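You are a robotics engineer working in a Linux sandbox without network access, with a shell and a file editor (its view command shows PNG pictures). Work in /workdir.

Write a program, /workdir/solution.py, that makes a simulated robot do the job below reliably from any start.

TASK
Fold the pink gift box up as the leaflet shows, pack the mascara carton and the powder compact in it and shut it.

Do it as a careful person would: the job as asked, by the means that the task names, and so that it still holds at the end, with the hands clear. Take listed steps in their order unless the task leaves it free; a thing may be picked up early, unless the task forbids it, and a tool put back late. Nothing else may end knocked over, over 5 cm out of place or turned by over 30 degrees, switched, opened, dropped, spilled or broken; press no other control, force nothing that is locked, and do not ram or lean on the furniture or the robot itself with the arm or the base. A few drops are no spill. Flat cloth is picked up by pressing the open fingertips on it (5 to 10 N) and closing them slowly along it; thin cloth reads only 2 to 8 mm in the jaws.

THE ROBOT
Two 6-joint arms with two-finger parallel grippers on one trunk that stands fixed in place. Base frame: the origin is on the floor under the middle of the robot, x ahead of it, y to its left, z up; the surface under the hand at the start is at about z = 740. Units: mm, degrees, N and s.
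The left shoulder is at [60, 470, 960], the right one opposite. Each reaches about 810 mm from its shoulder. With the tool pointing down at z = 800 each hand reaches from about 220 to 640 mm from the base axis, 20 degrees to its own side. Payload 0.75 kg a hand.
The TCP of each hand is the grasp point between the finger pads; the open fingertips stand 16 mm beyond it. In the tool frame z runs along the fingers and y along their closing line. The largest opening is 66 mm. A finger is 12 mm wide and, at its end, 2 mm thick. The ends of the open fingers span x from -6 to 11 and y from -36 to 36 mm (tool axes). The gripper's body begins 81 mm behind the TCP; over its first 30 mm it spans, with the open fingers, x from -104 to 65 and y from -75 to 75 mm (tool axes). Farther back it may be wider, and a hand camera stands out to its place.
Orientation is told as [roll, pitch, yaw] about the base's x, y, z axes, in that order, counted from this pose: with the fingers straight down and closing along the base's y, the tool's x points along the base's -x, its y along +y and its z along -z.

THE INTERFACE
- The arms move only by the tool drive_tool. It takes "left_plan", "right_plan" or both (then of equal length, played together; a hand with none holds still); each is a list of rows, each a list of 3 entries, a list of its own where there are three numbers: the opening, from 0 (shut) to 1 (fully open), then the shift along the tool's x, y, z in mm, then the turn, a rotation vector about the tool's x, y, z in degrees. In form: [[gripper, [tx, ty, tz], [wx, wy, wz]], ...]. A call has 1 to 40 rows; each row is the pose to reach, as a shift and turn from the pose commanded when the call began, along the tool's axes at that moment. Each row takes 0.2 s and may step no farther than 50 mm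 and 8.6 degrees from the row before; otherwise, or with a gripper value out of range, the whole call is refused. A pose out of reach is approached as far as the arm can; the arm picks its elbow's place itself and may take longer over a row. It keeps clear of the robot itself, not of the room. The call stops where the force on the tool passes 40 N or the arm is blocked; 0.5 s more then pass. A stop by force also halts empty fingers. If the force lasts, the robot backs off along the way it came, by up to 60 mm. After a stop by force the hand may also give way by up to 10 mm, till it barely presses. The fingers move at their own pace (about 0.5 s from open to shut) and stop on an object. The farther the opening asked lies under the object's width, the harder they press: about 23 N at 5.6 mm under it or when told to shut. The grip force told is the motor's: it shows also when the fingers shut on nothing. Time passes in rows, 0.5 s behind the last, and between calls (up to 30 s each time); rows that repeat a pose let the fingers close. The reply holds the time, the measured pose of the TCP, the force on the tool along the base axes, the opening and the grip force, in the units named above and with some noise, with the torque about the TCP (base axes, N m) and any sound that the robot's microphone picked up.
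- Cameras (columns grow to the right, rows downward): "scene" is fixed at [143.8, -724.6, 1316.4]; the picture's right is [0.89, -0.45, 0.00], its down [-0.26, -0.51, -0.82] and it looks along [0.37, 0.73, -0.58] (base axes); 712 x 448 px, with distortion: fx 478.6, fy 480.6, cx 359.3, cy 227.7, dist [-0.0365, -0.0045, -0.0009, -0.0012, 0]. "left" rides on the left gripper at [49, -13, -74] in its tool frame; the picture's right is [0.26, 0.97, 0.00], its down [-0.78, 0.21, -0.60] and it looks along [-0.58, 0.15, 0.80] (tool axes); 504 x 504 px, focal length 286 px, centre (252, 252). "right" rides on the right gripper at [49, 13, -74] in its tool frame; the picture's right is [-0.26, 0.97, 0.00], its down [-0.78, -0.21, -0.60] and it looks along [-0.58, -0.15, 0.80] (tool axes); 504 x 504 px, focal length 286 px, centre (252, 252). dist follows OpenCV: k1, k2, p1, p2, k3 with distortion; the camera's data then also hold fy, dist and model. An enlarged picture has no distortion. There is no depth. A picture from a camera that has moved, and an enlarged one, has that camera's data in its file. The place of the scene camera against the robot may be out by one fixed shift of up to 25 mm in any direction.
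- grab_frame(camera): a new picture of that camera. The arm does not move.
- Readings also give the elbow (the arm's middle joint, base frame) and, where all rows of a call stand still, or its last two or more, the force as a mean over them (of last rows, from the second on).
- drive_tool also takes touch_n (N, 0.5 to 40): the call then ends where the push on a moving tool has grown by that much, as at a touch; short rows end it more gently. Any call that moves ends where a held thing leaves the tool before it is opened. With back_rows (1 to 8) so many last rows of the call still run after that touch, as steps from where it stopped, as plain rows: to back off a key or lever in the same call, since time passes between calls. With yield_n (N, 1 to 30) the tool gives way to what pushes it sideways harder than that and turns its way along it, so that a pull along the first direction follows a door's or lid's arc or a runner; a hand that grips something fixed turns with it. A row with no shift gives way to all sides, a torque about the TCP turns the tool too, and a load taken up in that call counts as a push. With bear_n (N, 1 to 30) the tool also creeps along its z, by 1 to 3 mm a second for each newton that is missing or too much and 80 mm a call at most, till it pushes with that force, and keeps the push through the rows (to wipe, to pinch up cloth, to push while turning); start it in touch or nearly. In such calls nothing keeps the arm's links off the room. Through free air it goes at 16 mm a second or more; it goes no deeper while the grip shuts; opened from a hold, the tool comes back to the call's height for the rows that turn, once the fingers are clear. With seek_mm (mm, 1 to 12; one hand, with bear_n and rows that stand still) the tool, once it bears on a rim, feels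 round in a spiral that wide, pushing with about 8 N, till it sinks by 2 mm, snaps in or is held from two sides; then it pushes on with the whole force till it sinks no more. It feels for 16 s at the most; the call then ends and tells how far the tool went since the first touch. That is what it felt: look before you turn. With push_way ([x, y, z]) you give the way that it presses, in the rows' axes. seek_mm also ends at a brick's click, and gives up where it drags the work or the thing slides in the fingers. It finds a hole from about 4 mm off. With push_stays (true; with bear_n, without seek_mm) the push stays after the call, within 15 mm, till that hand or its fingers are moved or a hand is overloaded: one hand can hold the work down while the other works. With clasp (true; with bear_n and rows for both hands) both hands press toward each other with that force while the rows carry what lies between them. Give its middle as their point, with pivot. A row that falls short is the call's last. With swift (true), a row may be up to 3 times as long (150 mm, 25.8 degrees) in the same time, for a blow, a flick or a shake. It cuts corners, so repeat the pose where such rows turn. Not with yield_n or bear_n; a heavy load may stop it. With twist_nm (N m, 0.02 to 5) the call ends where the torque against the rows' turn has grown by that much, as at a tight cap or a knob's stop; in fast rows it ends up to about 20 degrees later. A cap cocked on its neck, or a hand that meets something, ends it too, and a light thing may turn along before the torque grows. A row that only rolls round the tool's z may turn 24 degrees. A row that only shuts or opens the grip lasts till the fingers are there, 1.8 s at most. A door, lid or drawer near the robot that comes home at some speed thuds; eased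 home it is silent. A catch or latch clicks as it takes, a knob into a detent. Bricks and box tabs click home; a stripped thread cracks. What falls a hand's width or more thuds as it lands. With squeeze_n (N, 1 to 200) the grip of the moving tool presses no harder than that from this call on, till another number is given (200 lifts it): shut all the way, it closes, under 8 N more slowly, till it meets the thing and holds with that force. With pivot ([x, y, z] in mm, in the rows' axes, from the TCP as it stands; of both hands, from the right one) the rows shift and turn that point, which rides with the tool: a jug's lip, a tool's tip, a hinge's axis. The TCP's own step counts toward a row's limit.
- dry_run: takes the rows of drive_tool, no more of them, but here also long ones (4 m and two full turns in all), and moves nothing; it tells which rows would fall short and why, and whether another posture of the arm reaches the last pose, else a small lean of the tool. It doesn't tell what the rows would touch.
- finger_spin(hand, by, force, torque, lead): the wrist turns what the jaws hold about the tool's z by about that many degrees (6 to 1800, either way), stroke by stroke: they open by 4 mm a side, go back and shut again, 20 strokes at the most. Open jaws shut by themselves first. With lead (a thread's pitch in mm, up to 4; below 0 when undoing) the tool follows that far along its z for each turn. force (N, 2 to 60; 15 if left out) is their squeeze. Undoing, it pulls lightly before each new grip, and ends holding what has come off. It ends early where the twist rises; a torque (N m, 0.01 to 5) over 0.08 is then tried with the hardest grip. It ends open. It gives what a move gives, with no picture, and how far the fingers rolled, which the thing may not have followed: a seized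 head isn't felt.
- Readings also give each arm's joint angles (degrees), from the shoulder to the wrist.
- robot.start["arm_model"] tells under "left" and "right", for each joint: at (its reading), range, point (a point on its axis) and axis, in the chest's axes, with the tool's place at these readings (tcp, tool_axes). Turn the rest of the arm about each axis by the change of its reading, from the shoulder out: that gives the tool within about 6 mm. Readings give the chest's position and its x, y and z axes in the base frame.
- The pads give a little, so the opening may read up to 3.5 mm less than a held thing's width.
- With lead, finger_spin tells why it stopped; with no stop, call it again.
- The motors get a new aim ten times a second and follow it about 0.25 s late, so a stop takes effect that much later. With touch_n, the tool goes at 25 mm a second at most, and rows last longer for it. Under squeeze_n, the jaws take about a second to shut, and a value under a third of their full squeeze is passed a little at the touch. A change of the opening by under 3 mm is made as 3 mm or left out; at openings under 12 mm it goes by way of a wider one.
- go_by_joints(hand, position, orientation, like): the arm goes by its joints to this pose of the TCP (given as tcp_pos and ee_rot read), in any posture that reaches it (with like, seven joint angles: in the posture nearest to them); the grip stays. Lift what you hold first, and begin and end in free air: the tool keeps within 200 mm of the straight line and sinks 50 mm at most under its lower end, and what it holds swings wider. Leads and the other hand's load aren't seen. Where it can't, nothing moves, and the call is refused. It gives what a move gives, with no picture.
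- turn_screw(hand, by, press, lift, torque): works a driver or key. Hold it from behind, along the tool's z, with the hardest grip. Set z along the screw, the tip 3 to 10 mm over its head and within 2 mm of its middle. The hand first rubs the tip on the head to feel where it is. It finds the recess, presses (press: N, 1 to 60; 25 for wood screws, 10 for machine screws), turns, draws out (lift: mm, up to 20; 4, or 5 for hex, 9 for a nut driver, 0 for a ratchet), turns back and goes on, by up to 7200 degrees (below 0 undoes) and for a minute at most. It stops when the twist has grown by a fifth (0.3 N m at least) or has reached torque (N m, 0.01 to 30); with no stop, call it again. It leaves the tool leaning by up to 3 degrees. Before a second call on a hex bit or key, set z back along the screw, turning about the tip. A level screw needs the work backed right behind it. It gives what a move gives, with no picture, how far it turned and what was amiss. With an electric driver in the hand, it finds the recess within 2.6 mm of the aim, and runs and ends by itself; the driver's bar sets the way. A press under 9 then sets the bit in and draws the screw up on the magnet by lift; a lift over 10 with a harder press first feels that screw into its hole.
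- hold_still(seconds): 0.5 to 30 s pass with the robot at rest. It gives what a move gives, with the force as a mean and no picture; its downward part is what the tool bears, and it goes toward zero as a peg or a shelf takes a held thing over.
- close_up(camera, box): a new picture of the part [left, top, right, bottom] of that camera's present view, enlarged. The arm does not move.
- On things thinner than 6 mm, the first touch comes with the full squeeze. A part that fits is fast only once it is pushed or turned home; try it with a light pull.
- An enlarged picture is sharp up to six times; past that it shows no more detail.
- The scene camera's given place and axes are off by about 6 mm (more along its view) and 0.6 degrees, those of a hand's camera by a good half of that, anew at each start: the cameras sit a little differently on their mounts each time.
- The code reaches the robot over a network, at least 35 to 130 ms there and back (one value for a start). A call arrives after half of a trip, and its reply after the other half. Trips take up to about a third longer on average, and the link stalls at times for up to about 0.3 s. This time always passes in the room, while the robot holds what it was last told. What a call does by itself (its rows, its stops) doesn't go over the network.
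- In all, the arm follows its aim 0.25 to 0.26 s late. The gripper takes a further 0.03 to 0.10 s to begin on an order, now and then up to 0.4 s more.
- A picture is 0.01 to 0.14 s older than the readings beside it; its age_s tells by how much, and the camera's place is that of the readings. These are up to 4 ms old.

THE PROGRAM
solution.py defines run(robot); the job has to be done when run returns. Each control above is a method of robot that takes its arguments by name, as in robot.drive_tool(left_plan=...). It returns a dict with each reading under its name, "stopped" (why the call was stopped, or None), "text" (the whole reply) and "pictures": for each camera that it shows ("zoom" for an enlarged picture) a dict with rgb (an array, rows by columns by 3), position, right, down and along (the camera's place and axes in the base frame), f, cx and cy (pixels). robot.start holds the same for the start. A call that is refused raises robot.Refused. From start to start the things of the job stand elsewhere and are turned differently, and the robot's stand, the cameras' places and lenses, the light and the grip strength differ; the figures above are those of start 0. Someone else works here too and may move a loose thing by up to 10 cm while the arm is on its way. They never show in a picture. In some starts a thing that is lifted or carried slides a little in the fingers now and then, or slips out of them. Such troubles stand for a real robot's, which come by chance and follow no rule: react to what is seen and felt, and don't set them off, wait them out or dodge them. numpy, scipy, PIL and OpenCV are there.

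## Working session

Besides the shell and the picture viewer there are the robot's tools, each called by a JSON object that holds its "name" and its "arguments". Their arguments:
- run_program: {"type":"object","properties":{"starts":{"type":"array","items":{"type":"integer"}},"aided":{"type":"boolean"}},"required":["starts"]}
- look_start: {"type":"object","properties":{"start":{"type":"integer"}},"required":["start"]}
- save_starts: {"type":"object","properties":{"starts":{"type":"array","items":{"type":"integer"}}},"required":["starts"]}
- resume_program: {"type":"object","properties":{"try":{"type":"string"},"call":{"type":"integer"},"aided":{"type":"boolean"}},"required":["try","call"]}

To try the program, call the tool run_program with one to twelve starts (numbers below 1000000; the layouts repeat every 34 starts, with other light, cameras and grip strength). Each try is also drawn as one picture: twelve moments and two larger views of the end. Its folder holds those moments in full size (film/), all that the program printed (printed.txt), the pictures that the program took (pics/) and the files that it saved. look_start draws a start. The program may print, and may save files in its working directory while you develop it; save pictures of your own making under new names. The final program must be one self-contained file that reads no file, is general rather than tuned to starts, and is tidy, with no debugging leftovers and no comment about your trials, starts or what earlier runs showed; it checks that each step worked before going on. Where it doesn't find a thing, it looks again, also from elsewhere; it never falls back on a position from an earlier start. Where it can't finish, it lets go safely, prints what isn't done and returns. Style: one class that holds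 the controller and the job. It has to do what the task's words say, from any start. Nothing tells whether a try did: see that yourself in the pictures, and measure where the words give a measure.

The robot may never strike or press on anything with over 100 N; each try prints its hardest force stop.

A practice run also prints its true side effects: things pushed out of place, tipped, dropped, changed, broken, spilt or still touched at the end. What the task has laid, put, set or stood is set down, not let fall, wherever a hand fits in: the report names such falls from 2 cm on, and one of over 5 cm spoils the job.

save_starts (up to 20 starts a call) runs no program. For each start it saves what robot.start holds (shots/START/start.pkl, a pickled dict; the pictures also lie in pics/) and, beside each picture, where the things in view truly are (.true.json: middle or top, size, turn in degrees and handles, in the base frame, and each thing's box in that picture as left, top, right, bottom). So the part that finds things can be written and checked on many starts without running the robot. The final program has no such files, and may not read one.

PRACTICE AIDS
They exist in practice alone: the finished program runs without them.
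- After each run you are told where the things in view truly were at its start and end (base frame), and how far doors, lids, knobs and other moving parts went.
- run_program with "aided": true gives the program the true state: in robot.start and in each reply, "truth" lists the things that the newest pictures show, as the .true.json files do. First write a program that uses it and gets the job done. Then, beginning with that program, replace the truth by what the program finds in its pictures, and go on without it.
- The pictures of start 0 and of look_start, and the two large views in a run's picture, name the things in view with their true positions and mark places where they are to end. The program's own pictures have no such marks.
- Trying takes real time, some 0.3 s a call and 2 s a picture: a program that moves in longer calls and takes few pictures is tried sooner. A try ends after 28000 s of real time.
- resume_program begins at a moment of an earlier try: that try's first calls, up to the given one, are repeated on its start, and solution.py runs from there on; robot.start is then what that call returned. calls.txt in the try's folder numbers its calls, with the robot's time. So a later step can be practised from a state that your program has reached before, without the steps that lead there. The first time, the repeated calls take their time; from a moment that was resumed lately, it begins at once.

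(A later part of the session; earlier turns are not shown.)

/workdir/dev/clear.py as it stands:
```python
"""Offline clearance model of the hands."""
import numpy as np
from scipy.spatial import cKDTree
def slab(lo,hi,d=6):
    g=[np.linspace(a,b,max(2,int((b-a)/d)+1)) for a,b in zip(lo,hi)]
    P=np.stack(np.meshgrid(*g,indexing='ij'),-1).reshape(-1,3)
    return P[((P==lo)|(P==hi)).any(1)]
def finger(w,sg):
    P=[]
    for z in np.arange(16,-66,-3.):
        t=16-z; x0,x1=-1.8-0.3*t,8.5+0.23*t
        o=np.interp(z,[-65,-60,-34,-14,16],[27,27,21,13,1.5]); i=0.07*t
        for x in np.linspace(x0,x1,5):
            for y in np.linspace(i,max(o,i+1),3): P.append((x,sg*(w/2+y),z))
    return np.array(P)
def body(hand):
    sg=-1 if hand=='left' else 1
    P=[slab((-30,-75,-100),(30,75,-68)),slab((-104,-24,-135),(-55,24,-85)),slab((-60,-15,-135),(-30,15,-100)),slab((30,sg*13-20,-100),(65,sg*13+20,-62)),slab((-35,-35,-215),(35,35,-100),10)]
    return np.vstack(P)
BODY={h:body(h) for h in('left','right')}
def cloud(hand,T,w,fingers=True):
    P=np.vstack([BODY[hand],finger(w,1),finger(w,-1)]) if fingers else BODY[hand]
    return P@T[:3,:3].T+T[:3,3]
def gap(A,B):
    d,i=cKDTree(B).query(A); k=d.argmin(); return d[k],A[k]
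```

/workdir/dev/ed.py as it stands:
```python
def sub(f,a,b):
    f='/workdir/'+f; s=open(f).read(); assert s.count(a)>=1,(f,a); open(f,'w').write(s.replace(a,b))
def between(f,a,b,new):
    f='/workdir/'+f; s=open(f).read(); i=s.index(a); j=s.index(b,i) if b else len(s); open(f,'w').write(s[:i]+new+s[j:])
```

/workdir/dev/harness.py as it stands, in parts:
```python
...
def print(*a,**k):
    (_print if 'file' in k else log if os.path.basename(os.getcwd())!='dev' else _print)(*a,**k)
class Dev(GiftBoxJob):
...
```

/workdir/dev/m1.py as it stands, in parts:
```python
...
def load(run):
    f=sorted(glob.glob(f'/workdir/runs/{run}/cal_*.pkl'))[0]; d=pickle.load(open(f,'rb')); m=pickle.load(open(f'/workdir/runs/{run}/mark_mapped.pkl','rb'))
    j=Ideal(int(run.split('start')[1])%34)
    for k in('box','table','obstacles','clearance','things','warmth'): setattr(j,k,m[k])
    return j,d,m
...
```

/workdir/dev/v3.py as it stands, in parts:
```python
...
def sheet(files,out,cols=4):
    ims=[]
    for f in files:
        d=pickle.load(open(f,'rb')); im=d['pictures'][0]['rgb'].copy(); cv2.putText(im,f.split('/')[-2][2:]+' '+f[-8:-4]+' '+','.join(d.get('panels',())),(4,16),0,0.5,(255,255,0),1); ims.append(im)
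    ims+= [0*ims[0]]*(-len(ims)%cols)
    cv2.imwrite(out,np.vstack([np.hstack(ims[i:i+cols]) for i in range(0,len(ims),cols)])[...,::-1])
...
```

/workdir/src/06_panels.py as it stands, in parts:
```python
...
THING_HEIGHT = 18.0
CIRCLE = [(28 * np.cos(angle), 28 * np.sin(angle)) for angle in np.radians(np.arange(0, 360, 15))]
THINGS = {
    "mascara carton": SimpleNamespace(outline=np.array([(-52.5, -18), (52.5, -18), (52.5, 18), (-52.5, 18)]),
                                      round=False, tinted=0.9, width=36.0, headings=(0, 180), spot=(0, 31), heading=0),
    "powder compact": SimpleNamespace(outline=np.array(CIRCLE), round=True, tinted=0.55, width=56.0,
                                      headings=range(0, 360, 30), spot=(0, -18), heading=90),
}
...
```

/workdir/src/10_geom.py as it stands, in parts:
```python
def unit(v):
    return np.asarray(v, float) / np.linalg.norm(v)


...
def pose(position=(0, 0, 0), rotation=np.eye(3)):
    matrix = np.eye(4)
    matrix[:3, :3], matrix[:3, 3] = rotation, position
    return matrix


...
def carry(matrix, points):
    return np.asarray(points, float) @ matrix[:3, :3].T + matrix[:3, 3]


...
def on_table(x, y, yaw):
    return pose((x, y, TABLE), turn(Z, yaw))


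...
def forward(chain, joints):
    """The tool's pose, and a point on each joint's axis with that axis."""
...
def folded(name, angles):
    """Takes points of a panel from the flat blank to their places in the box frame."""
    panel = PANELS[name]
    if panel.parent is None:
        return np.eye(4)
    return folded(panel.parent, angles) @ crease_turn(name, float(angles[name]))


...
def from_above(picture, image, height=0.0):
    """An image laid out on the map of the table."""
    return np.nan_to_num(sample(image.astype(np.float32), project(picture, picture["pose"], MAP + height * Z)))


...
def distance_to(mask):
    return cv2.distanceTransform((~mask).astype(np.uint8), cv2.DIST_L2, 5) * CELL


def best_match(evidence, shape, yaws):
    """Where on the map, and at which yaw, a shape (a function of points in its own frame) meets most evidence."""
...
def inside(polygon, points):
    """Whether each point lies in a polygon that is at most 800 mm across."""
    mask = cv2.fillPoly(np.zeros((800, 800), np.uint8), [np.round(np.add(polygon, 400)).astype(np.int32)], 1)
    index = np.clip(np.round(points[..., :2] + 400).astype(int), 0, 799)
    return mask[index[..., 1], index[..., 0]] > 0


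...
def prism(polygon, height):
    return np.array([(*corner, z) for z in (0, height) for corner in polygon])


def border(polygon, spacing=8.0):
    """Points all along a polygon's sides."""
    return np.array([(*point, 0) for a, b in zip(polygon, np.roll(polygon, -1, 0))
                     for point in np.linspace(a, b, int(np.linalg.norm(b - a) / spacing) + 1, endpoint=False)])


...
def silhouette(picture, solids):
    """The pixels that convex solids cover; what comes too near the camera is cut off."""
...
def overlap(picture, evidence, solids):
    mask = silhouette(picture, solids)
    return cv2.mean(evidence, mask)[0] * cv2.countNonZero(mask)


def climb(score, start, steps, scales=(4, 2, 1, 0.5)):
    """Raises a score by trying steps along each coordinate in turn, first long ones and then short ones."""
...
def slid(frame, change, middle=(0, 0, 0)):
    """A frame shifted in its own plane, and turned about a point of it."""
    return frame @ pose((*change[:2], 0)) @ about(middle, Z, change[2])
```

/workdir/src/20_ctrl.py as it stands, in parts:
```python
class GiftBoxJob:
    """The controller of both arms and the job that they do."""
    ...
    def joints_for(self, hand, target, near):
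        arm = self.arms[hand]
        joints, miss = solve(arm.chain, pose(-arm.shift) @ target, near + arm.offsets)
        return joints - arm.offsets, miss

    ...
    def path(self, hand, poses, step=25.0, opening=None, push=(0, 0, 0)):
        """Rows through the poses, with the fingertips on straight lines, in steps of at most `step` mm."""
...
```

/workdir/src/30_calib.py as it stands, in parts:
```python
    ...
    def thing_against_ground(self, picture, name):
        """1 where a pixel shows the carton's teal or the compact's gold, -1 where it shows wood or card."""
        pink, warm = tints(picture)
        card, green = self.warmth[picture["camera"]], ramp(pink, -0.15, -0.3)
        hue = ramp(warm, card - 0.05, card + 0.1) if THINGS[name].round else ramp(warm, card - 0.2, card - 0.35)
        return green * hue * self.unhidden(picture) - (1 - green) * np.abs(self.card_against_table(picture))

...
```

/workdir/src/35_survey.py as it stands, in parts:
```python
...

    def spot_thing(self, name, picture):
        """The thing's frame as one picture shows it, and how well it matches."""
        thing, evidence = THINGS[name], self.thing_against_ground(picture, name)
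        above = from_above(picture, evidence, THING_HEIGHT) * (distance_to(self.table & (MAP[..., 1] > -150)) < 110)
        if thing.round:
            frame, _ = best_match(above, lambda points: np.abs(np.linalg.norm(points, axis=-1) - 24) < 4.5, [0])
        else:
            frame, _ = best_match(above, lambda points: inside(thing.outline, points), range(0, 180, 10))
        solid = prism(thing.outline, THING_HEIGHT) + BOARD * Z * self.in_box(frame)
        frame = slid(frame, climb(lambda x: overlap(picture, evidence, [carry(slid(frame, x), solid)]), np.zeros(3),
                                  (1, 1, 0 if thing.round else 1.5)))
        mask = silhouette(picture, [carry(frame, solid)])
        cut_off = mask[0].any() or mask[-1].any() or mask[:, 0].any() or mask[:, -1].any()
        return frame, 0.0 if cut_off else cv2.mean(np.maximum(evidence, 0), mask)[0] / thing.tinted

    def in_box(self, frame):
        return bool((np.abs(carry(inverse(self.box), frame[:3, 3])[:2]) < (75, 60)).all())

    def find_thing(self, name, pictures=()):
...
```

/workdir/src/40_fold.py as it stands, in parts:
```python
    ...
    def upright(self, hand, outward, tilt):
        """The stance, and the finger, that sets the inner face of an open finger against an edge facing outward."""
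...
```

```bash
cd /workdir; cat > dev/w1.py <<'E'
import sys; sys.path.insert(0,'/workdir/dev')
from harness import *
ims=[]
for a in sys.argv[1:]:
    r,n=a.split(':'); d=pickle.load(open(f'/workdir/runs/{r}/thing_{int(n):04d}.pkl','rb')); ims.append(cv2.resize(d['pictures'][0]['rgb'],(504,504)))
while len(ims)%3: ims.append(ims[0]*0)
cv2.imwrite('/workdir/pics/sheet.png',np.vstack([np.hstack(ims[i:i+3]) for i in range(0,len(ims),3)])[...,::-1])
E
cd dev; python3 w1.py 051_start20:479 051_start20:459 051_start23:156 051_start23:501 051_start8:33 051_start8:494; sed -n 102,135p ../runs/051_start8/log.txt | cut -c1-150
```

```text
== mark fold_lid_flaps call 426 t 858.7 real 966
429 mascara l score 0.92 [603. 162.] d [-0.3  2. ] -1 z 749.0 tilt 0
437 mascara l score 0.00 [546. 192.] d [-0.1  1.1] 0 z 749.0 tilt 0
438 mascara s score 0.94 [531. 194.] d [-14.3   2.3] 0 z 749.0 tilt 0
440 mascara l score 0.93 [546. 192.] d [0.6 0.9] -0 z 749.0 tilt 0
442 mascara l score 0.92 [546. 192.] d [-0.1  1.1] -0 z 749.0 tilt 0
445 mascara l score 0.95 [545. 191.] d [-0.7  0.1] 0 z 749.0 tilt 0
near mascara carton 0.95 [-1.  -0.4] 0.75 (180, 0, 0)
457 mascara l score 0.91 [389.  58.] d [ 3.3 -0.2] 0 z 752.0 tilt 0
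459 powder  l score 0.79 [366. 226.] d [2.8 0.3] 37 z 749.0 tilt 0
462 powder  l score 0.86 [362. 226.] d [-0.2 -0.2] 37 z 749.0 tilt 0
near powder compact 0.86 [-3.  -0.5] 0 (90, 0, 0)
the powder compact isn't packed: the fingers shut on nothing
476 see r  q0.04 |  box 382,92,181 d=1,0,0.6 
479 powder  l score 0.81 [429. 202.] d [2.3 0.8] 38 z 749.0 tilt 0
482 powder  l score 0.77 [426. 202.] d [-0.2  0.3] 38 z 749.0 tilt 0
near powder compact 0.77 [-2.5 -0.5] 0 (120, 0, 0)
494 powder  l score 0.61 [391. 108.] d [ 3.3 -0.7] 68 z 752.0 tilt 0
496 mascara l score 0.89 [388.  50.] d [2.3 0.3] -1 z 752.0 tilt 0
498 mascara l score 0.91 [388.  50.] d [2.3 0.3] 0 z 752.0 tilt 0
501 mascara l score 0.93 [387.  50.] d [1.3 0.3] 0 z 752.0 tilt 0
near mascara carton 0.93 [-1.  0.] 0.0 (180, 0, 0)
513 mascara l score 0.91 [390.  62.] d [2.8 0.3] 0 z 752.0 tilt 0
515 powder  l score 0.62 [390. 115.] d [ 3.3 -1.2] 70 z 752.0 tilt 0
517 powder  l score 0.64 [391. 115.] d [ 4.3 -1.2] 70 z 752.0 tilt 0
520 powder  l score 0.63 [388. 110.] d [ 1.8 -5.7] 70 z 752.0 tilt 0
near powder compact 0.63 [-2.5 -4.5] 0 (120, 0, 0)
532 powder  l score 0.63 [390. 115.] d [ 3.3 -1.2] -81 z 752.0 tilt 0
534 powder  l score 0.64 [391. 115.] d [ 4.3 -1.2] -81 z 752.0 tilt 0
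537 powder  l score 0.68 [389. 112.] d [ 2.3 -4.2] -81 z 752.0 tilt 0
near powder compact 0.68 [-2. -3.] 0 (120, 0, 0)
549 powder  l score 0.64 [392. 112.] d [ 4.3 -2.7] -51 z 752.0 tilt 0
== mark pack_both call 549 t 1068.1 real 1143
562 see r  q0.06 |  box 380,-3,181 d=0,-0,0.0 
```

View /workdir/pics/sheet.png

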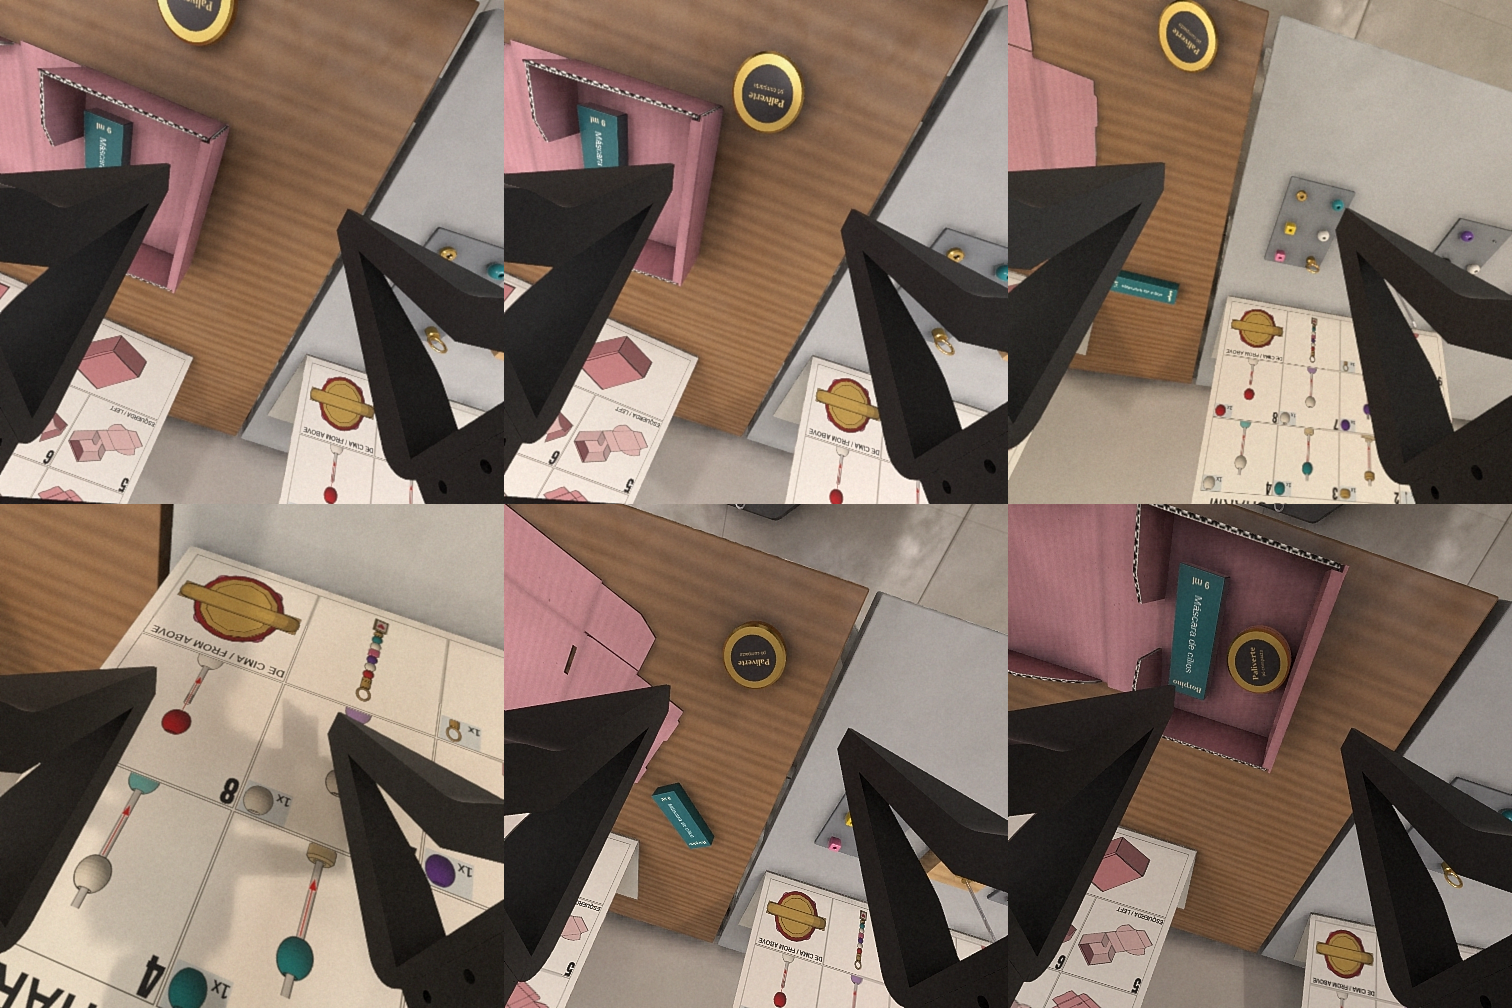

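```bash
cd /workdir; cat dev/s3.py; python3 dev/s3.py '0[45]*' | cut -c1-200
```

```text
import glob,re,sys
for f in sorted(g for p in sys.argv[1:] for g in glob.glob(f'/workdir/runs/{p}/log.txt')):
    st={}; mx={'fs':0,'ns':0}; out=[]; rest={}
    for l in open(f):
        if '|' not in l: continue
        for k,v in re.findall(r'(\w+)=(-?\d+)(?= )',l.split('|')[1]): st[k]=int(v)
        for k in mx: mx[k]=max(mx[k],st.get(k,0))
        for k,v in re.findall(r'(fs|ns)~(\d+)',l):
            if ' r ' in l and 'fe~' in l: rest[k]=(int(v),st.get(k))
        if 'wall up' in l: up=(st.get('fw'),st.get('wt'))
        if ' square ' in l: sq=(st['fs'],st['ns'],'ears',st['ffe'],st['nfe'],'wt',st.get('wt'))
        if re.search(r' l over tip -?\d,',l): out=[sq,'over',{k:st[k] for k in('ffe','nfe','wt','iw')}]
        if ' l down ' in l: print(f[14:-8],mx,rest,'up',up,*out,'down wt',st['wt']); breakTraceback (most recent call last):
  File "/workdir/dev/s3.py", line 12, in <module>
    if re.search(r' l over tip -?\d,',l): out=[sq,'over',{k:st[k] for k in('ffe','nfe','wt','iw')}]
                                               ^^
NameError: name 'sq' is not defined. Did you mean: 'st'?
```

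```bash
cd /workdir; cat dev/ed.py; sed -n '/mark lay_out/,$p' runs/051_start13/log.txt | cut -c1-190 | head -70
```

```text
def sub(f,a,b):
    f='/workdir/'+f; s=open(f).read(); assert s.count(a)>=1,(f,a); open(f,'w').write(s.replace(a,b))
def between(f,a,b,new):
    f='/workdir/'+f; s=open(f).read(); i=s.index(a); j=s.index(b,i) if b else len(s); open(f,'w').write(s[:i]+new+s[j:])
== mark lay_out call 111 t 184.1 real 160
    edge 5 -0.3 [ 0.6  1.4 -0.1]
    full [ 0.9  1.5 -0. ]
    top [ 0.8  3.2 -2.4]
123 r lifted tip -114,49,49 err -1,-1,1 F 14,10,1 w 66 | fs=14 box 400,-82,180 d=2,-1,-1.2 
the far side isn't folded up: the right hand can't reach [ 511. -132.  792.]
139 see r fs~33 ffe~0 fbe~22  |  box 398,-77,180 d=1,-1,-0.4 
    edge 5 -0.2 [3.7 0.  0. ]
    full [4.  0.1 0.1]
    top [ 7.   0.6 -5.7]
152 r lifted tip -114,51,50 err -0,1,2 F 12,9,1 w 66 | fs=22 box 397,-77,180 d=2,-1,-0.4 
160 r over tip -11,49,31 err 0,-1,1 F -7,-6,10 w 66 | fbe=-28 ffe=-28 fs=147 box 397,-77,180 d=2,-1,-0.4 
167 see r fs~88 ffe~-18 fbe~-18  | fbe=-18 ffe=-18 fs=88 box 397,-77,179 d=-0,-1,-0.6 
drag {'r': (0, 30)} 395,-76,180 > 400,-80,180
172 confirm 0.01 [ 4.2 -6. ] 0.2
182 see r   |  box 398,-76,180 d=1,-1,0.4 
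    edge 5 1.5 [0.5 1.1 1.4]
    full [-0.1  1.3  1.3]
    top [-1.1  2.6 -1.6]
195 r lifted tip 113,50,49 err -0,-0,1 F -4,-6,-4 w 66 | ns=15 box 400,-76,180 d=-1,-1,0.4 
203 r over tip 13,50,32 err 2,-0,2 F 4,-6,16 w 66 | nbe=-28 nfe=-28 ns=147 box 400,-76,181 d=-1,-1,1.4 
210 see r ns~87 nfe~-16 nbe~-16  | nbe=-16 nfe=-16 ns=88 box 400,-76,181 d=1,-0,0.4 
== mark fold_sides call 210 t 386.6 real 407
drag {'r': (0, 30)} 399,-75,181 > 387,-40,181
226 see r   |  box 388,-41,181 d=0,-0,-0.0 
234 r over tip -42,23,26 err 0,-0,1 F 8,7,2 w 28 | fbe=151 fs=76 box 387,-41,181 d=1,-0,-0.0 
241 see r fbe~90 fs~76  | fbe=89 box 387,-41,181 d=1,0,-0.0 
244 r over tip 42,25,25 err -2,3,-1 F -5,-4,-1 w 27 | nbe=147 ns=75 box 387,-41,181 d=1,0,-0.0 
251 see r nbe~87 ns~75  | nbe=86 box 387,-41,181 d=0,0,-0.0 
261 l over tip -48,-26,30 err 0,-2,1 F 7,-9,2 w 28 | ffe=158 fs=74 box 383,-38,181 d=4,-3,-0.0 
268 see l ffe~94 fs~73  | ffe=92 box 383,-38,181 d=0,-2,-0.2 
271 l over tip 48,-23,31 err -1,0,2 F 3,-7,4 w 27 | nfe=152 box 383,-39,181 d=0,-1,-0.2 
278 see l nfe~90 ns~76  | nfe=89 box 383,-39,181 d=-0,-0,-0.2 
== mark fold_ears call 278 t 546.6 real 591
    edge 5 -0.7 [2.7 1.3 0.3]
    full [2.2 1.7 0.4]
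    top [1.1 3.9 3.8]
286 l lifted tip 0,-160,48 err 0,-1,-0 F -6,7,-3 w 66 | wt=20 box 383,-40,181 d=-0,1,-0.2 
291 l wall up tip -1,-32,107 err -1,-0,3 F 4,-6,4 w 50 | fw=77 iw=8 wt=42 box 383,-40,181 d=-0,1,-0.2 
298 see l fw~45 wt~19  | fw=41 iw=1 box 383,-40,181 d=-0,0,0.2 
== mark wall call 298 t 597.8 real 654
301 l square tip -80,-32,36 err -1,-2,2 F 8,-9,1 w 50 | ffe=88 fs=86 wt=23 box 382,-39,181 d=1,-1,0.2 
306 l square tip 80,-31,34 err 1,-1,1 F -6,7,-3 w 50 | ns=88 box 382,-40,181 d=1,0,0.2 
312 l over tip -2,-43,47 err -2,2,10 F 6,-9,12 w 50 | ffe=96 fw=91 iw=26 nfe=97 wt=66 box 382,-40,181 d=1,0,0.2 
STOP 314 stopped in row 11 (left hand): the held thing left the tool; the commanded pose is now the measured one
315 l down tip -3,-54,21 err -3,2,7 F 5,-11,9 w 25 | ffe=92 fs=87 iw=101 nfe=90 wt=57 box 382,-40,181 d=1,0,0.2 
317 l pinch tip -3,-61,20 err -3,-6,-4 F 1,-9,-5 w 8 | bw=1 fbe=90 ffe=90 iw=118 wt=62 box 382,-40,181 d=1,0,0.2 tilt 1
319 l back tip -3,-61,21 err -3,3,-3 F -4,2,-2 w 8 |  box 382,-40,182 d=1,0,1.2 tilt 2
321 l slid tip 2,-63,6 err 2,1,-4 F -4,7,19 w 10 | bw=0 fbe=89 fs=88 box 380,-39,182 d=3,-1,1.2 
325 l open tip 2,-63,11 err 2,1,-3 F -6,13,-5 w 34 | fw=89 iw=112 wt=52 box 380,-38,182 d=3,-2,1.2 
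331 see l fw~51  | ffe=89 fw=52 iw=70 nfe=89 wt=33 box 380,-38,182 d=0,-1,-0.4 
334 see l fw~51 wt~42 iw~59  |  box 380,-38,182 d=0,-2,-0.6 
337 l square tip -80,-31,37 err -1,-1,3 F 9,-8,2 w 50 | ffe=88 fw=34 iw=74 box 380,-38,183 d=0,-2,0.4 
342 l square tip 79,-30,36 err 1,0,2 F -4,8,-2 w 50 | iw=71 box 380,-38,183 d=0,-2,0.4 
348 l over tip -3,-45,44 err -3,0,7 F 1,-5,8 w 50 | ffe=92 fw=90 iw=70 nfe=92 box 380,-38,183 d=0,-2,0.4 
350 l down tip -1,-56,18 err -1,0,5 F 5,-10,4 w 26 | fw=89 iw=106 nfe=90 wt=51 box 380,-38,183 d=0,-2,0.4 
352 l pinch tip -2,-63,19 err -2,-8,-5 F -4,2,-9 w 8 | ffe=90 fw=90 iw=121 wt=58 box 380,-39,183 d=0,-1,0.4 
354 l back tip -1,-63,22 err -1,1,-2 F 3,-6,-3 w 8 | bw=2 fbe=90 box 380,-38,183 d=0,-2,0.4 tilt 2
356 l slid tip 2,-64,7 err 2,-0,-3 F 1,-2,17 w 10 | bw=0 fbe=89 iw=119 wt=61 box 378,-38,183 d=2,-2,0.4 
360 l open tip 2,-62,17 err 2,2,3 F -4,10,-3 w 34 | fw=89 iw=109 wt=51 box 378,-38,184 d=2,-2,1.4 
365 see l fw~50  | ffe=89 fw=52 iw=71 wt=33 box 378,-38,184 d=-0,-1,1.0 
368 see l fw~51 wt~40 iw~60  |  box 378,-38,184 d=1,-1,0.2 
371 l square tip -79,-31,37 err -0,-1,3 F 7,-8,1 w 50 | ffe=87 fw=34 iw=77 box 378,-38,184 d=1,-1,0.2 
376 l square tip 80,-31,36 err 1,-1,2 F -4,8,-3 w 50 | fw=33 iw=72 wt=32 box 378,-38,184 d=1,-1,0.2 
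382 l over tip -2,-45,40 err -2,1,3 F 0,-4,4 w 51 | ffe=92 fw=90 wt=33 box 378,-38,183 d=1,-1,-0.8 
384 l down tip -2,-56,18 err -2,0,5 F 4,-11,4 w 25 | fw=89 iw=108 wt=51 box 378,-38,183 d=1,-1,-0.8 
386 l pinch tip -3,-62,22 err -3,-6,-2 F 4,-11,-7 w 8 | bw=2 ffe=90 fw=90 iw=121 wt=58 box 378,-38,183 d=1,-1,-0.8 tilt 2
388 l back tip -2,-62,23 err -2,2,-1 F 1,-5,-4 w 8 | fbe=90 iw=120 wt=59 box 378,-38,184 d=1,-1,0.2 tilt 2
390 l slid tip 3,-64,8 err 3,0,-2 F -1,2,17 w 9 | bw=0 fbe=89 iw=118 wt=61 box 376,-37,184 d=3,-2,0.2 
394 l open tip 0,-63,15 err 0,1,1 F -5,11,-4 w 34 | fw=89 iw=111 wt=51 box 376,-37,184 d=3,-2,0.2 
```

```bash
cd /workdir; sed -i 's/st={}; mx=/sq=up=None; st={}; mx=/' dev/s3.py; python3 dev/s3.py '04[5-9]*' '05*' | cut -c1-220; cat dev/plan.py dev/p5.py
```

```text
045_start12 {'fs': 92, 'ns': 91} {} up (84, 26) None over {'ffe': 90, 'nfe': 90, 'wt': 70, 'iw': 18} down wt 72
"""Offline: plays the job's rows on an ideal robot and reports reach and clearances."""
import sys; sys.path.insert(0,'/workdir/dev')
from harness import *
import clear
class Ideal(Dev):
    def __init__(s,start=31,box=(410,0,180)):
        st=pickle.load(open(f'/workdir/shots/{start}/start.pkl','rb'))
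        class R:
            start=st; n=0; truth={}
            def __getattr__(r,a): return lambda **k: st
        GiftBoxJob.__init__(s,R())
        s.box=on_table(*box); s.worst={}; s.rows=0
        for h in HANDS:
            a=s.arms[h]; a.joints=s.joints_for(h,s.rest(h),a.chain.at)[0]; a.aim=s.rest(h); a.adrift=False
    def low(s,k,v,info=''):
        if v<s.worst.get(k,(1e9,))[0]: s.worst[k]=(v,info)
    def play(s,paths,*a,**o):
        for k in range(max(len(p) for p in paths.values())):
            s.rows+=1
            for h,p in paths.items():
                t,w,f=p[min(k,len(p)-1)]; a=s.arms[h]
                q,miss=s.joints_for(h,t,a.joints); s.low('jstep',15-np.abs(q-a.joints).max(),h[0]); a.joints,a.aim,a.opening,a.push=q,t,w,np.array(f)
                _,P,_=forward(a.chain,q)
                s.low('reach',598-np.linalg.norm(P[4]-P[1])-miss,h[0]); r=np.minimum(q-a.chain.range[:,0],a.chain.range[:,1]-q); s.low('range',r.min(),h[0]+str(r.argmin()+1)); s.low('j5',abs(q[4]),h[0])
            if k%2: continue
            C={h:clear.cloud(h,s.arms[h].aim,s.arms[h].opening) for h in HANDS}
            d,p=clear.gap(C['left'],C['right']); s.low('hands',d,np.round(carry(inverse(s.box),p)))
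            for h in paths:
                c=C[h]; s.low('platform',np.linalg.norm(np.c_[np.maximum(c[:,0]-170,0),np.maximum(c[:,2]-833,0)],axis=1).min(),h[0]+str(np.round(carry(inverse(s.box)@s.arms[h].aim,TIP)).astype(int))+str(q.round()))
                if s.clearance is not None:
                    z=c[:,2]-TABLE; m=((z<70)&(c[:,1]<0))|((z<250)&(c[:,0]>520))
                    if m.any(): r=s.clearance[cells(c[m]-np.outer(0.33*z[m]*(c[m,0]>520),X))]; s.low('obst',r.min(),h[0]+str(np.round(c[m][r.argmin()]).astype(int)))
    LIM=dict(jstep=0,reach=12,range=8,j5=12,hands=30,platform=45,obst=20)
    def report(s,hand,txt):
        t=' '.join(f'{k}={v[0]:.0f}{v[1]}' for k,v in s.worst.items() if v[0]<s.LIM[k]); s.worst={}
        if t or txt.startswith('=='): print(txt,t)
    def say(s,*a,**k): pass
    def note(s,*a): pass
    def mark(s,n): s.report(None,f'== {n} {s.rows}')
    def shoot(s,c): return None
    def see(s,p,panels=(),**k): s.report(None,'see '+' '.join(panels)); return 0
    def learn(s,h): pass
    def find_thing(s,n,p=()): s.report(None,n)
    def spot_thing(s,n,p): return s.things[n],1
    def width(s,h): return 36 if sys._getframe(1).f_code.co_name in('pick','deliver','set_down') else 8
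    def error(s,h,part=TIP): return np.zeros(3)
    def tool(s,h): return s.arms[h].aim
    def wait(s,t): s.rows+=5*t
    def anchor(s,h): pass
    def settle(s,*a): pass
def mapped(run):
    import c3
    j,shots=c3.load(run); j.box,j.arms,j.warmth=pickle.load(open(f'/workdir/runs/{run}/cal2.pkl','rb')); j.dump=lambda *a,**k:0
    for p in shots: p['opening']=66
    from c1 import truth
    T=truth(int(run.split('start')[1])); j.find_thing=lambda n,p:j.things.update({n:on_table(*T[n]['centre'][:2],T[n]['yaw']+90)})
    j.map_table([j.posed(p) for p in shots[3:15]])
    i=Ideal(int(run.split('start')[1]))
    for k in('box','table','obstacles','clearance','things'): setattr(i,k,getattr(j,k))
    return i
from plan import *
j=mapped(sys.argv[1]); j.survey=lambda:0; j.map_table=lambda p:0; t0=time.time()
j.steps(0,int(sys.argv[2])); print(time.time()-t0,{k:v[:2,3] for k,v in j.things.items()})Traceback (most recent call last):
  File "/workdir/dev/s3.py", line 12, in <module>
    if re.search(r' l over tip -?\d,',l): out=[sq,'over',{k:st[k] for k in('ffe','nfe','wt','iw')}]
                                                            ~~^^^
KeyError: 'ffe'
```

```bash
cd /workdir; sed -i "s/{k:st\[k\] for k/{k:st.get(k) for k/" dev/s3.py; python3 dev/s3.py '04[6-9]*' '05*' | cut -c1-220
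```

```text
Traceback (most recent call last):
  File "/workdir/dev/s3.py", line 13, in <module>
    if ' l down ' in l: print(f[14:-8],mx,rest,'up',up,*out,'down wt',st['wt']); break
                                                                      ~~^^^^^^
KeyError: 'wt'
```

```bash
cd /workdir; sed -i "s/st\['wt'\]/st.get('wt')/" dev/s3.py; python3 dev/s3.py '04[6-9]*' '05*' | cut -c1-220
```

```text
046_start12 {'fs': 92, 'ns': 91} {} up None None over {'ffe': None, 'nfe': None, 'wt': None, 'iw': None} down wt None
048_start23 {'fs': 85, 'ns': 85} {} up (80, 35) None over {'ffe': 96, 'nfe': 97, 'wt': 31, 'iw': 65} down wt 21
049_start12 {'fs': 147, 'ns': 150} {} up (80, 36) (90, 90, 'ears', 88, 87, 'wt', 20) over {'ffe': 90, 'nfe': 90, 'wt': 86, 'iw': 13} down wt 97
049_start22 {'fs': 150, 'ns': 151} {} up (81, 33) (92, 92, 'ears', 88, 88, 'wt', 19) over {'ffe': 90, 'nfe': 90, 'wt': 69, 'iw': 29} down wt 98
049_start26 {'fs': 149, 'ns': 148} {} up (78, 40) (92, 90, 'ears', 88, 88, 'wt', 22) over {'ffe': 90, 'nfe': 90, 'wt': 70, 'iw': 24} down wt 98
049_start31 {'fs': 152, 'ns': 152} {} up (79, 34) (90, 92, 'ears', 87, 88, 'wt', 18) over {'ffe': 90, 'nfe': 90, 'wt': 70, 'iw': 26} down wt 98
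050_start12 {'fs': 145, 'ns': 147} {'fs': (87, 86), 'ns': (86, 87)} up (79, 39) (87, 88, 'ears', 88, 88, 'wt', 23) over {'ffe': 90, 'nfe': 90, 'wt': 82, 'iw': 12} down wt 97
050_start15 {'fs': 146, 'ns': 147} {'fs': (88, 86), 'ns': (87, 88)} up (86, 29) (87, 89, 'ears', 88, 88, 'wt', 18) over {'ffe': 90, 'nfe': 90, 'wt': 82, 'iw': 12} down wt 98
050_start22 {'fs': 146, 'ns': 147} {'fs': (86, 87), 'ns': (88, 87)} up (89, 23) (88, 88, 'ears', 88, 88, 'wt', 14) over {'ffe': 90, 'nfe': 90, 'wt': 79, 'iw': 13} down wt 98
050_start23 {'fs': 143, 'ns': 147} {'fs': (86, 85), 'ns': (87, 87)} up (82, 35) (86, 88, 'ears', 88, 88, 'wt', 21) over {'ffe': 96, 'nfe': 95, 'wt': 78, 'iw': 13} down wt 98
050_start26 {'fs': 146, 'ns': 147} {'fs': (89, 88), 'ns': (87, 87)} up (80, 38) (88, 88, 'ears', 88, 88, 'wt', 22) over {'ffe': 90, 'nfe': 90, 'wt': 81, 'iw': 12} down wt 98
051_start13 {'fs': 147, 'ns': 147} {'fs': (88, 88), 'ns': (87, 88)} up (77, 42) (86, 88, 'ears', 88, 89, 'wt', 23) over {'ffe': 96, 'nfe': 97, 'wt': 66, 'iw': 26} down wt 57
051_start20 {'fs': 146, 'ns': 146} {'fs': (88, 87), 'ns': (86, 87)} up (86, 27) (88, 88, 'ears', 86, 88, 'wt', 16) over {'ffe': 90, 'nfe': 90, 'wt': 79, 'iw': 14} down wt 96
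051_start23 {'fs': 144, 'ns': 147} {'fs': (86, 85), 'ns': (87, 87)} up (79, 37) (86, 88, 'ears', 88, 88, 'wt', 21) over {'ffe': 95, 'nfe': 90, 'wt': 75, 'iw': 16} down wt 98
051_start26 {'fs': 143, 'ns': 145} {'fs': (86, 84), 'ns': (86, 86)} up (68, 52) (85, 87, 'ears', 87, 89, 'wt', 28) over {'ffe': 135, 'nfe': 146, 'wt': 44, 'iw': 9} down wt 59
051_start8 {'fs': 146, 'ns': 148} {'fs': (88, 87), 'ns': (88, 88)} up (81, 38) (87, 89, 'ears', 88, 88, 'wt', 22) over {'ffe': 90, 'nfe': 90, 'wt': 84, 'iw': 12} down wt 98
```

```bash
cd /workdir/dev; cat > w2.py <<'E'
from harness import *
class R: pass
for run in ('051_start13','051_start8','051_start26','050_start15'):
  j=Dev.__new__(Dev); j.__dict__.update(pickle.load(open(f'../runs/{run}/mark_lay_out.pkl','rb')))
  for bx in (400,408):
    j.box=on_table(bx,-82,181); hinge='far side'; outward=PANELS[hinge].outward
    stance,finger=j.upright('right',outward,10); edge=np.array([-136.4,50,0])
    fold=folded(hinge,{**j.angles,hinge:20}); tip=carry(fold,edge)+11*unit(-Z-0.25*outward)
    t=pose(j.way(*(8*outward)))@j.put(tip,stance,finger); t=pose(25*Z)@t
    a=j.arms['right']; q,m=j.joints_for('right',t,a.joints); _,P,_=forward(a.chain,q+a.offsets)
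    print(run,t[:3,3],q,'%.1f'%m,'%.0f'%np.linalg.norm(P[4]-P[1]),np.minimum(q-a.chain.range[:,0],a.chain.range[:,1]-q),a.chain.points[0])
print(a.chain.range.T)
E
python3 w2.py
```

```text
051_start13 [ 510.1 -133.4  794.7] [ 35.2  63.8  35.1   4.3  89.6 120.6] 0.0 592 [139.8   6.2  33.1 170.7  36.4  54.4] [  60.  -470.   911.7]
051_start13 [ 518.1 -133.4  794.7] [ 34.7  67.2  28.5   4.3  93.  120.5] 0.0 598 [140.3   2.8  26.5 170.7  33.   54.5] [  60.  -470.   911.7]
051_start8 [ 510.1 -133.4  794.7] [ 34.4  63.1  36.6   7.2  89.5 123.9] 0.0 591 [140.6   6.9  34.6 167.8  36.5  51.1] [  59.9 -469.9  912. ]
051_start8 [ 518.1 -133.4  794.7] [ 33.9  66.4  30.2   7.2  92.8 123.8] 0.0 597 [141.1   3.6  28.2 167.8  33.2  51.2] [  59.9 -469.9  912. ]
051_start26 [ 510.1 -133.4  794.7] [ 34.7  63.7  35.6   4.7  89.4 121.7] 0.0 593 [140.3   6.3  33.6 170.3  36.6  53.3] [  60.1 -470.   912. ]
051_start26 [ 518.1 -133.4  794.7] [ 34.2  67.2  28.5   4.6  92.9 121.6] 0.0 599 [140.8   2.8  26.5 170.4  33.1  53.4] [  60.1 -470.   912. ]
050_start15 [ 510.1 -133.4  794.7] [ 34.9  63.5  36.    5.6  89.  122.6] 0.0 592 [140.1   6.5  34.  169.4  37.   52.4] [  60.1 -469.9  912.2]
050_start15 [ 518.1 -133.4  794.7] [ 34.5  66.8  29.4   5.6  92.3 122.5] 0.0 598 [140.5   3.2  27.4 169.4  33.7  52.5] [  60.1 -469.9  912.2]
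[[-175. -104.    2. -175. -105. -175.]
 [ 175.   70.  178.  175.  126.  175.]]
```

```bash
cd /workdir; cp -r src src_old051; cat > /tmp/e.py <<'E'
import sys; sys.path.insert(0,'/workdir/dev')
from ed import *
between('src/35_survey.py','    def spot_thing','    def in_box','''    def spot_thing(self, name, picture):
        """The thing's frame as one picture shows it, and how well it matches."""
        thing, evidence = THINGS[name], self.thing_against_ground(picture, name)
        region = distance_to(self.table & (MAP[..., 1] > -150)) < np.where(MAP[..., 0] < 540, 110, 25)
        frame, _ = best_match(from_above(picture, evidence, THING_HEIGHT) * region,
                              lambda points: inside(thing.outline, points) - 2.5 * thing.round * inside(CORE, points),
                              [0] if thing.round else range(0, 180, 10))
        solid = prism(thing.outline, THING_HEIGHT) + BOARD * Z * self.in_box(frame)
        frame = slid(frame, climb(lambda x: overlap(picture, evidence, [carry(slid(frame, x), solid)]), np.zeros(3),
                                  (1, 1, 0 if thing.round else 1.5)))
        mask = silhouette(picture, [carry(frame, solid)])
        if mask[[0, -1]].any() or mask[:, [0, -1]].any():
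            return frame, 0.0
        core = silhouette(picture, [carry(frame, border(CORE) + solid[:, 2].max() * Z)])
        whole, middle = (cv2.mean(np.maximum(evidence, 0), part)[0] for part in (mask, core))
        return frame, (whole - thing.round * middle) / thing.tinted

''')
sub('src/06_panels.py','''CIRCLE = [(28 * np.cos(angle), 28 * np.sin(angle)) for angle in np.radians(np.arange(0, 360, 15))]''','''CIRCLE = np.array([(np.cos(angle), np.sin(angle)) for angle in np.radians(np.arange(0, 360, 15))])
CORE = 18 * CIRCLE  # the dark middle within the compact's gold rim''')
sub('src/06_panels.py','outline=np.array(CIRCLE), round=True, tinted=0.55','outline=28 * CIRCLE, round=True, tinted=0.4')
E
python3 /tmp/e.py; cd dev; cat > w3.py <<'E'
from harness import *
j=Dev.__new__(Dev); rows=[]
for f in sorted(g for p in sys.argv[1:] for g in glob.glob(f'/workdir/runs/{p}/thing_*.pkl')):
    d=pickle.load(open(f,'rb')); name=d['name']
    if 'table' not in d: continue
    j.warmth,j.box,j.table=d['warmth'],d['box'],d['table']; j.arms={h:SimpleNamespace(mount=m) for h,m in d['mounts'].items()}
    p=d['pictures'][0]; fr,sc=GiftBoxJob.spot_thing(j,name,p); t=d['truth'].get(name)
    if not t: continue
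    e=np.linalg.norm((fr-d['off'])[:2,3]-t['centre'][:2]); rows.append((name[0],p['camera'][0],sc,e,f[14:]))
for n in 'mp':
    r=[x for x in rows if x[0]==n and x[1]!='s']
    print(n,'good',np.array(sorted(x[2] for x in r if x[3]<8 and x[2]!=0)).round(2).tolist())
    print(n,'bad',[(round(x[2],2),round(x[3]),x[4]) for x in r if x[3]>=8 and x[2]>0.15])
    print(n,'scene',[(round(x[2],2),round(x[3])) for x in rows if x[0]==n and x[1]=='s'])
E
time python3 w3.py '05*' '049*'
```

```text
m good [0.41, 0.41, 0.5, 0.8, 0.84, 0.84, 0.84, 0.85, 0.87, 0.88, 0.89, 0.89, 0.89, 0.89, 0.89, 0.9, 0.9, 0.9, 0.9, 0.9, 0.9, 0.91, 0.91, 0.91, 0.91, 0.91, 0.91, 0.92, 0.92, 0.92, 0.92, 0.92, 0.93, 0.93, 0.93, 0.94, 0.94, 0.94, 0.95, 0.95, 0.95, 0.95, 0.95, 0.95, 0.96, 0.96, 0.96, 0.96, 0.96, 0.97, 0.97, 0.97, 0.97, 0.98, 0.98, 0.98, 0.98, 0.99, 1.0, 1.0, 1.01, 1.01]
m bad []
m scene [(0.49, 16), (0.94, 15)]
p good [0.54, 0.72, 0.73, 0.78, 0.8, 0.8, 0.81, 0.82, 0.82, 0.86, 0.87, 0.89, 0.96, 0.99, 1.05, 1.05, 1.05, 1.06, 1.06, 1.06, 1.07, 1.07, 1.07, 1.08, 1.08, 1.08, 1.08, 1.08, 1.09, 1.09, 1.09, 1.1, 1.1, 1.1, 1.1, 1.11, 1.11, 1.11, 1.12, 1.12, 1.12, 1.12, 1.13, 1.13, 1.13, 1.14, 1.14, 1.15, 1.15, 1.15, 1.15, 1.16, 1.16, 1.17, 1.18, 1.18, 1.19, 1.2, 1.2, 1.2, 1.2, 1.2, 1.21, 1.21, 1.22, 1.22, 1.22, 1.22, 1.22, 1.23, 1.23, 1.23, 1.25, 1.26, 1.27, 1.27, 1.28, 1.29, 1.3, 1.32, 1.37]
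p bad [(1.06, 30, '050_start12/thing_0036.pkl'), (1.32, 19, '050_start26/thing_0132.pkl')]
p scene []
real	0m8.748s
user	0m8.191s
sys	0m0.668s
```

```bash
cd /workdir; sed -n '/mark wall/,$p' runs/051_start26/log.txt | cut -c1-190 | head -40; grep -c . runs/051_start7/log.txt; sed -n '/mark fold_sides/,$p' runs/051_start7/log.txt | cut -c1-170 | head -40
```

```text
== mark wall call 316 t 610.6 real 676
319 l square tip -79,-31,34 err -0,-1,1 F 9,-9,2 w 50 | ffe=87 fs=85 wt=28 box 383,-39,180 d=0,-0,-0.4 
324 l square tip 79,-30,34 err -0,-0,0 F -5,7,-4 w 50 | ns=87 box 383,-39,180 d=0,-0,-0.4 
330 l over tip -1,-34,67 err -1,12,30 F 9,-9,22 w 50 | ffe=135 fs=70 fw=100 iw=9 nfe=146 ns=74 wt=44 box 383,-40,179 d=0,1,-1.4 
332 l down tip -1,-34,55 err -1,22,41 F 8,-5,23 w 26 | ffe=153 fs=61 fw=110 iw=11 nfe=153 ns=61 wt=59 box 383,-40,179 d=0,1,-1.4 
334 l pinch tip -3,-46,52 err -3,9,28 F 0,-0,7 w 0 | ffe=145 fs=53 fw=112 iw=4 nfe=145 ns=53 wt=31 box 383,-40,179 d=0,1,-1.4 
336 l back tip -3,-57,55 err -3,11,31 F -3,7,13 w 0 | ffe=119 fs=61 fw=101 nfe=119 ns=61 wt=30 box 383,-40,179 d=0,1,-1.4 
STOP 338 stopped in row 10 (left hand): the force on the tool passed its limit at 40 N (the readings are from after the stop); the commanded pose is now the measured one
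the inner wall's tabs aren't in their slots: stopped in row 10 (left hand): the force on the tool passed its limit at 40 N (the readings are from after the stop); the commanded pose is now t
354 see r fw~79 wt~18 iw~0 q0.12 | fbe=85 ffe=92 fs=69 fw=60 nbe=85 nfe=90 ns=70 box 385,-73,180 d=-0,18,-0.4 
355 see r fw~79 wt~18 iw~0 bw~3 lid~0 flap~7 ns~75 nfe~110 nbe~43 nw~48 fs~69 ffe~73 fbe~56 fw~47 q0.03 |  box 385,-73,180 d=-0,18,-0.4 
357 confirm 0.02 [1.3 8.5] -0.2
362 l square tip -67,-12,59 err 11,18,25 F 14,-8,16 w 52 | ffe=142 fs=90 fw=79 iw=12 nfe=138 ns=90 wt=90 box 384,-73,180 d=1,18,-0.4 
367 l square tip 69,-22,57 err -10,8,23 F -9,10,6 w 51 | ffe=96 fs=91 fw=81 nfe=89 wt=92 box 384,-73,180 d=1,18,-0.4 
373 l over tip 0,-42,46 err 0,4,8 F 3,-3,6 w 52 | fs=89 fw=75 wt=91 box 384,-73,180 d=1,18,-0.4 
375 l down tip 0,-37,44 err 0,19,30 F 5,-2,17 w 33 | fbe=86 fs=92 fw=83 iw=103 ns=88 wt=25 box 384,-73,180 d=1,18,-0.4 
377 l pinch tip 0,-38,43 err 0,14,19 F 3,-3,7 w 28 | ffe=94 fw=86 iw=118 wt=14 box 384,-73,180 d=1,18,-0.4 
379 l rock tip -0,-42,43 err -0,12,19 F -6,13,5 w 12 | ffe=90 fs=91 fw=90 iw=131 ns=90 wt=33 box 384,-73,180 d=1,18,-0.4 
381 l rock tip 1,-44,42 err 1,18,18 F 1,5,6 w 8 | iw=123 wt=55 box 384,-73,180 d=1,18,-0.4 
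383 l back tip 4,-47,41 err 4,16,17 F -10,25,0 w 8 | iw=121 wt=59 box 381,-70,180 d=4,15,-0.4 
385 l slid tip 9,-48,15 err 9,16,5 F -5,22,15 w 9 | iw=109 wt=72 box 381,-69,180 d=4,14,-0.4 
389 l open tip -0,-62,16 err -0,1,2 F -7,10,-4 w 34 | iw=104 wt=75 box 379,-66,181 d=6,11,0.6 
394 see l fw~75  | ffe=89 fs=85 fw=61 iw=69 ns=87 wt=41 box 379,-67,181 d=-0,13,0.2 
397 see l fw~75 wt~67 iw~62  |  box 379,-67,181 d=-0,13,0.2 
400 l square tip -70,-16,54 err 9,14,21 F 14,-8,15 w 52 | ffe=108 fs=92 fw=75 iw=79 nfe=93 ns=89 wt=38 box 379,-67,181 d=-0,13,0.2 
405 l square tip 68,-23,56 err -11,7,22 F -9,9,6 w 51 | ffe=103 fw=68 nfe=88 ns=90 wt=40 box 379,-67,181 d=-0,13,0.2 
411 l over tip -1,-41,46 err -1,5,8 F -2,2,6 w 51 | ffe=94 fs=86 fw=75 iw=68 nfe=90 ns=87 wt=42 box 379,-67,181 d=-0,13,0.2 
413 l down tip -1,-39,38 err -1,17,25 F 1,3,11 w 38 | ffe=92 fs=92 fw=84 iw=124 nfe=91 ns=91 wt=4 box 379,-67,181 d=-0,13,0.2 
STOP 415 stopped in row 4 (left hand): the held thing left the tool; the commanded pose is now the measured one
416 l pinch tip -0,-48,28 err -0,1,4 F -1,4,15 w 8 | ffe=90 fs=90 fw=90 iw=120 nfe=90 ns=90 wt=59 box 379,-67,180 d=-0,13,-0.8 
418 l back tip 5,-52,28 err 5,12,4 F -6,21,-9 w 8 |  box 376,-64,182 d=3,10,1.2 
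420 l slid tip 8,-52,9 err 8,12,-1 F -0,9,16 w 9 | iw=116 wt=64 box 376,-64,182 d=3,10,1.2 
424 l open tip 2,-60,11 err 2,3,-3 F -6,13,-4 w 34 | iw=111 wt=62 box 375,-64,182 d=4,10,1.2 
430 see l fw~72  | ffe=89 fs=85 fw=61 iw=70 nfe=89 ns=87 wt=34 box 375,-64,182 d=3,9,-0.6 
433 see l fw~72 wt~17 iw~59  |  box 375,-64,182 d=3,10,-0.6 
drag {'l': (0, -40), 'r': (0, 215)} 377,-53,183 > 388,-40,180
438 confirm 0.10 [ 1. 25.] 0.0
the box isn't in its place: the box isn't where it was
447 see r  q0.03 |  box 376,-68,182 d=2,7,0.0 
drag {'l': (0, -40), 'r': (0, 215)} 376,-60,182 > 388,-40,180
132
== mark fold_sides call 197 t 348.7 real 359
drag {'r': (0, 30)} 400,-81,179 > 332,-40,179
211 see r   |  box 338,-37,179 d=-0,-0,0.2 
219 r over tip -45,23,26 err -0,1,0 F 7,6,2 w 29 | fbe=152 fs=74 box 338,-37,179 d=-0,-0,0.2 
226 see r fbe~89 fs~73  | fbe=89 box 338,-37,179 d=-1,-0,0.2 
229 r over tip 43,24,36 err 1,1,12 F 2,6,2 w 28 | nbe=150 ns=79 box 338,-37,179 d=-1,-0,0.2 
236 see r nbe~90 ns~80  | nbe=88 box 337,-37,179 d=-0,-1,0.2 
246 l over tip -51,-24,30 err 0,-1,-1 F 7,-9,2 w 27 | ffe=157 fs=73 box 335,-35,179 d=2,-2,0.2 
253 see l ffe~93 fs~72  | ffe=92 box 335,-35,179 d=-0,1,0.2 
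256 l over tip 46,-30,45 err 1,-5,17 F 3,-8,3 w 27 | nfe=147 box 335,-35,179 d=-0,1,0.2 
263 see l nfe~88 ns~79  | nfe=86 box 335,-35,179 d=-0,0,0.2 
== mark fold_ears call 263 t 506.2 real 546
    edge 11 7.8 [ 9.9 -5.  14.8]
    full [ 8.4  1.5 21.5]
    top [ 6.1  4.3 20.3]
275 l lifted tip 1,-161,67 err 1,-2,19 F -5,8,-2 w 66 |  box 335,-35,179 d=-0,0,0.2 
280 l wall up tip 2,-36,119 err 2,-5,16 F 5,-7,2 w 50 |  box 335,-35,179 d=-0,0,0.2 
287 see l fw~2 wt~0  |  box 335,-35,179 d=-0,0,0.2 
    edge 11 7.6 [ 8.8 -3.8 15.9]
    full [ 8.9  2.1 21.5]
    top [ 5.6  4.9 22.1]
299 l lifted tip 1,-161,68 err 1,-2,20 F -7,7,-3 w 66 |  box 335,-35,179 d=-0,0,0.2 
304 l wall up tip 2,-36,119 err 2,-4,15 F 5,-6,1 w 50 |  box 335,-35,179 d=-0,0,0.2 
311 see l fw~0 wt~3  |  box 335,-35,179 d=-0,-0,0.2 
    edge 11 8.4 [ 8.6 -3.7 16.8]
    full [ 7.5  0.8 22.1]
    top [ 6.   3.6 20.2]
323 l lifted tip 1,-161,67 err 1,-2,19 F -5,7,-3 w 66 |  box 335,-35,179 d=-0,-0,0.2 
328 l wall up tip 2,-36,119 err 2,-5,16 F 5,-7,1 w 50 |  box 335,-35,179 d=-0,-0,0.2 
335 see l fw~2 wt~1  |  box 335,-35,179 d=-0,-0,0.2 
    edge 11 8.5 [ 9.2 -2.8 17.5]
    full [ 8.4  4.8 23.3]
    top [ 7.2  6.1 21.3]
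347 l lifted tip 1,-161,68 err 1,-3,20 F -6,6,-3 w 66 |  box 335,-35,179 d=-0,-0,0.2 
352 l wall up tip 2,-35,119 err 2,-4,15 F 4,-6,1 w 50 |  box 335,-35,179 d=-0,-0,0.2 
359 see l fw~2 wt~0  |  box 335,-36,179 d=-0,1,0.2 
    edge 11 8.6 [ 9.3 -3.8 17.6]
    full [ 9.   2.7 22.5]
    top [ 5.9  4.9 21.8]
371 l lifted tip 1,-161,68 err 1,-2,20 F -6,7,-1 w 66 |  box 335,-36,179 d=-0,1,0.2 
```

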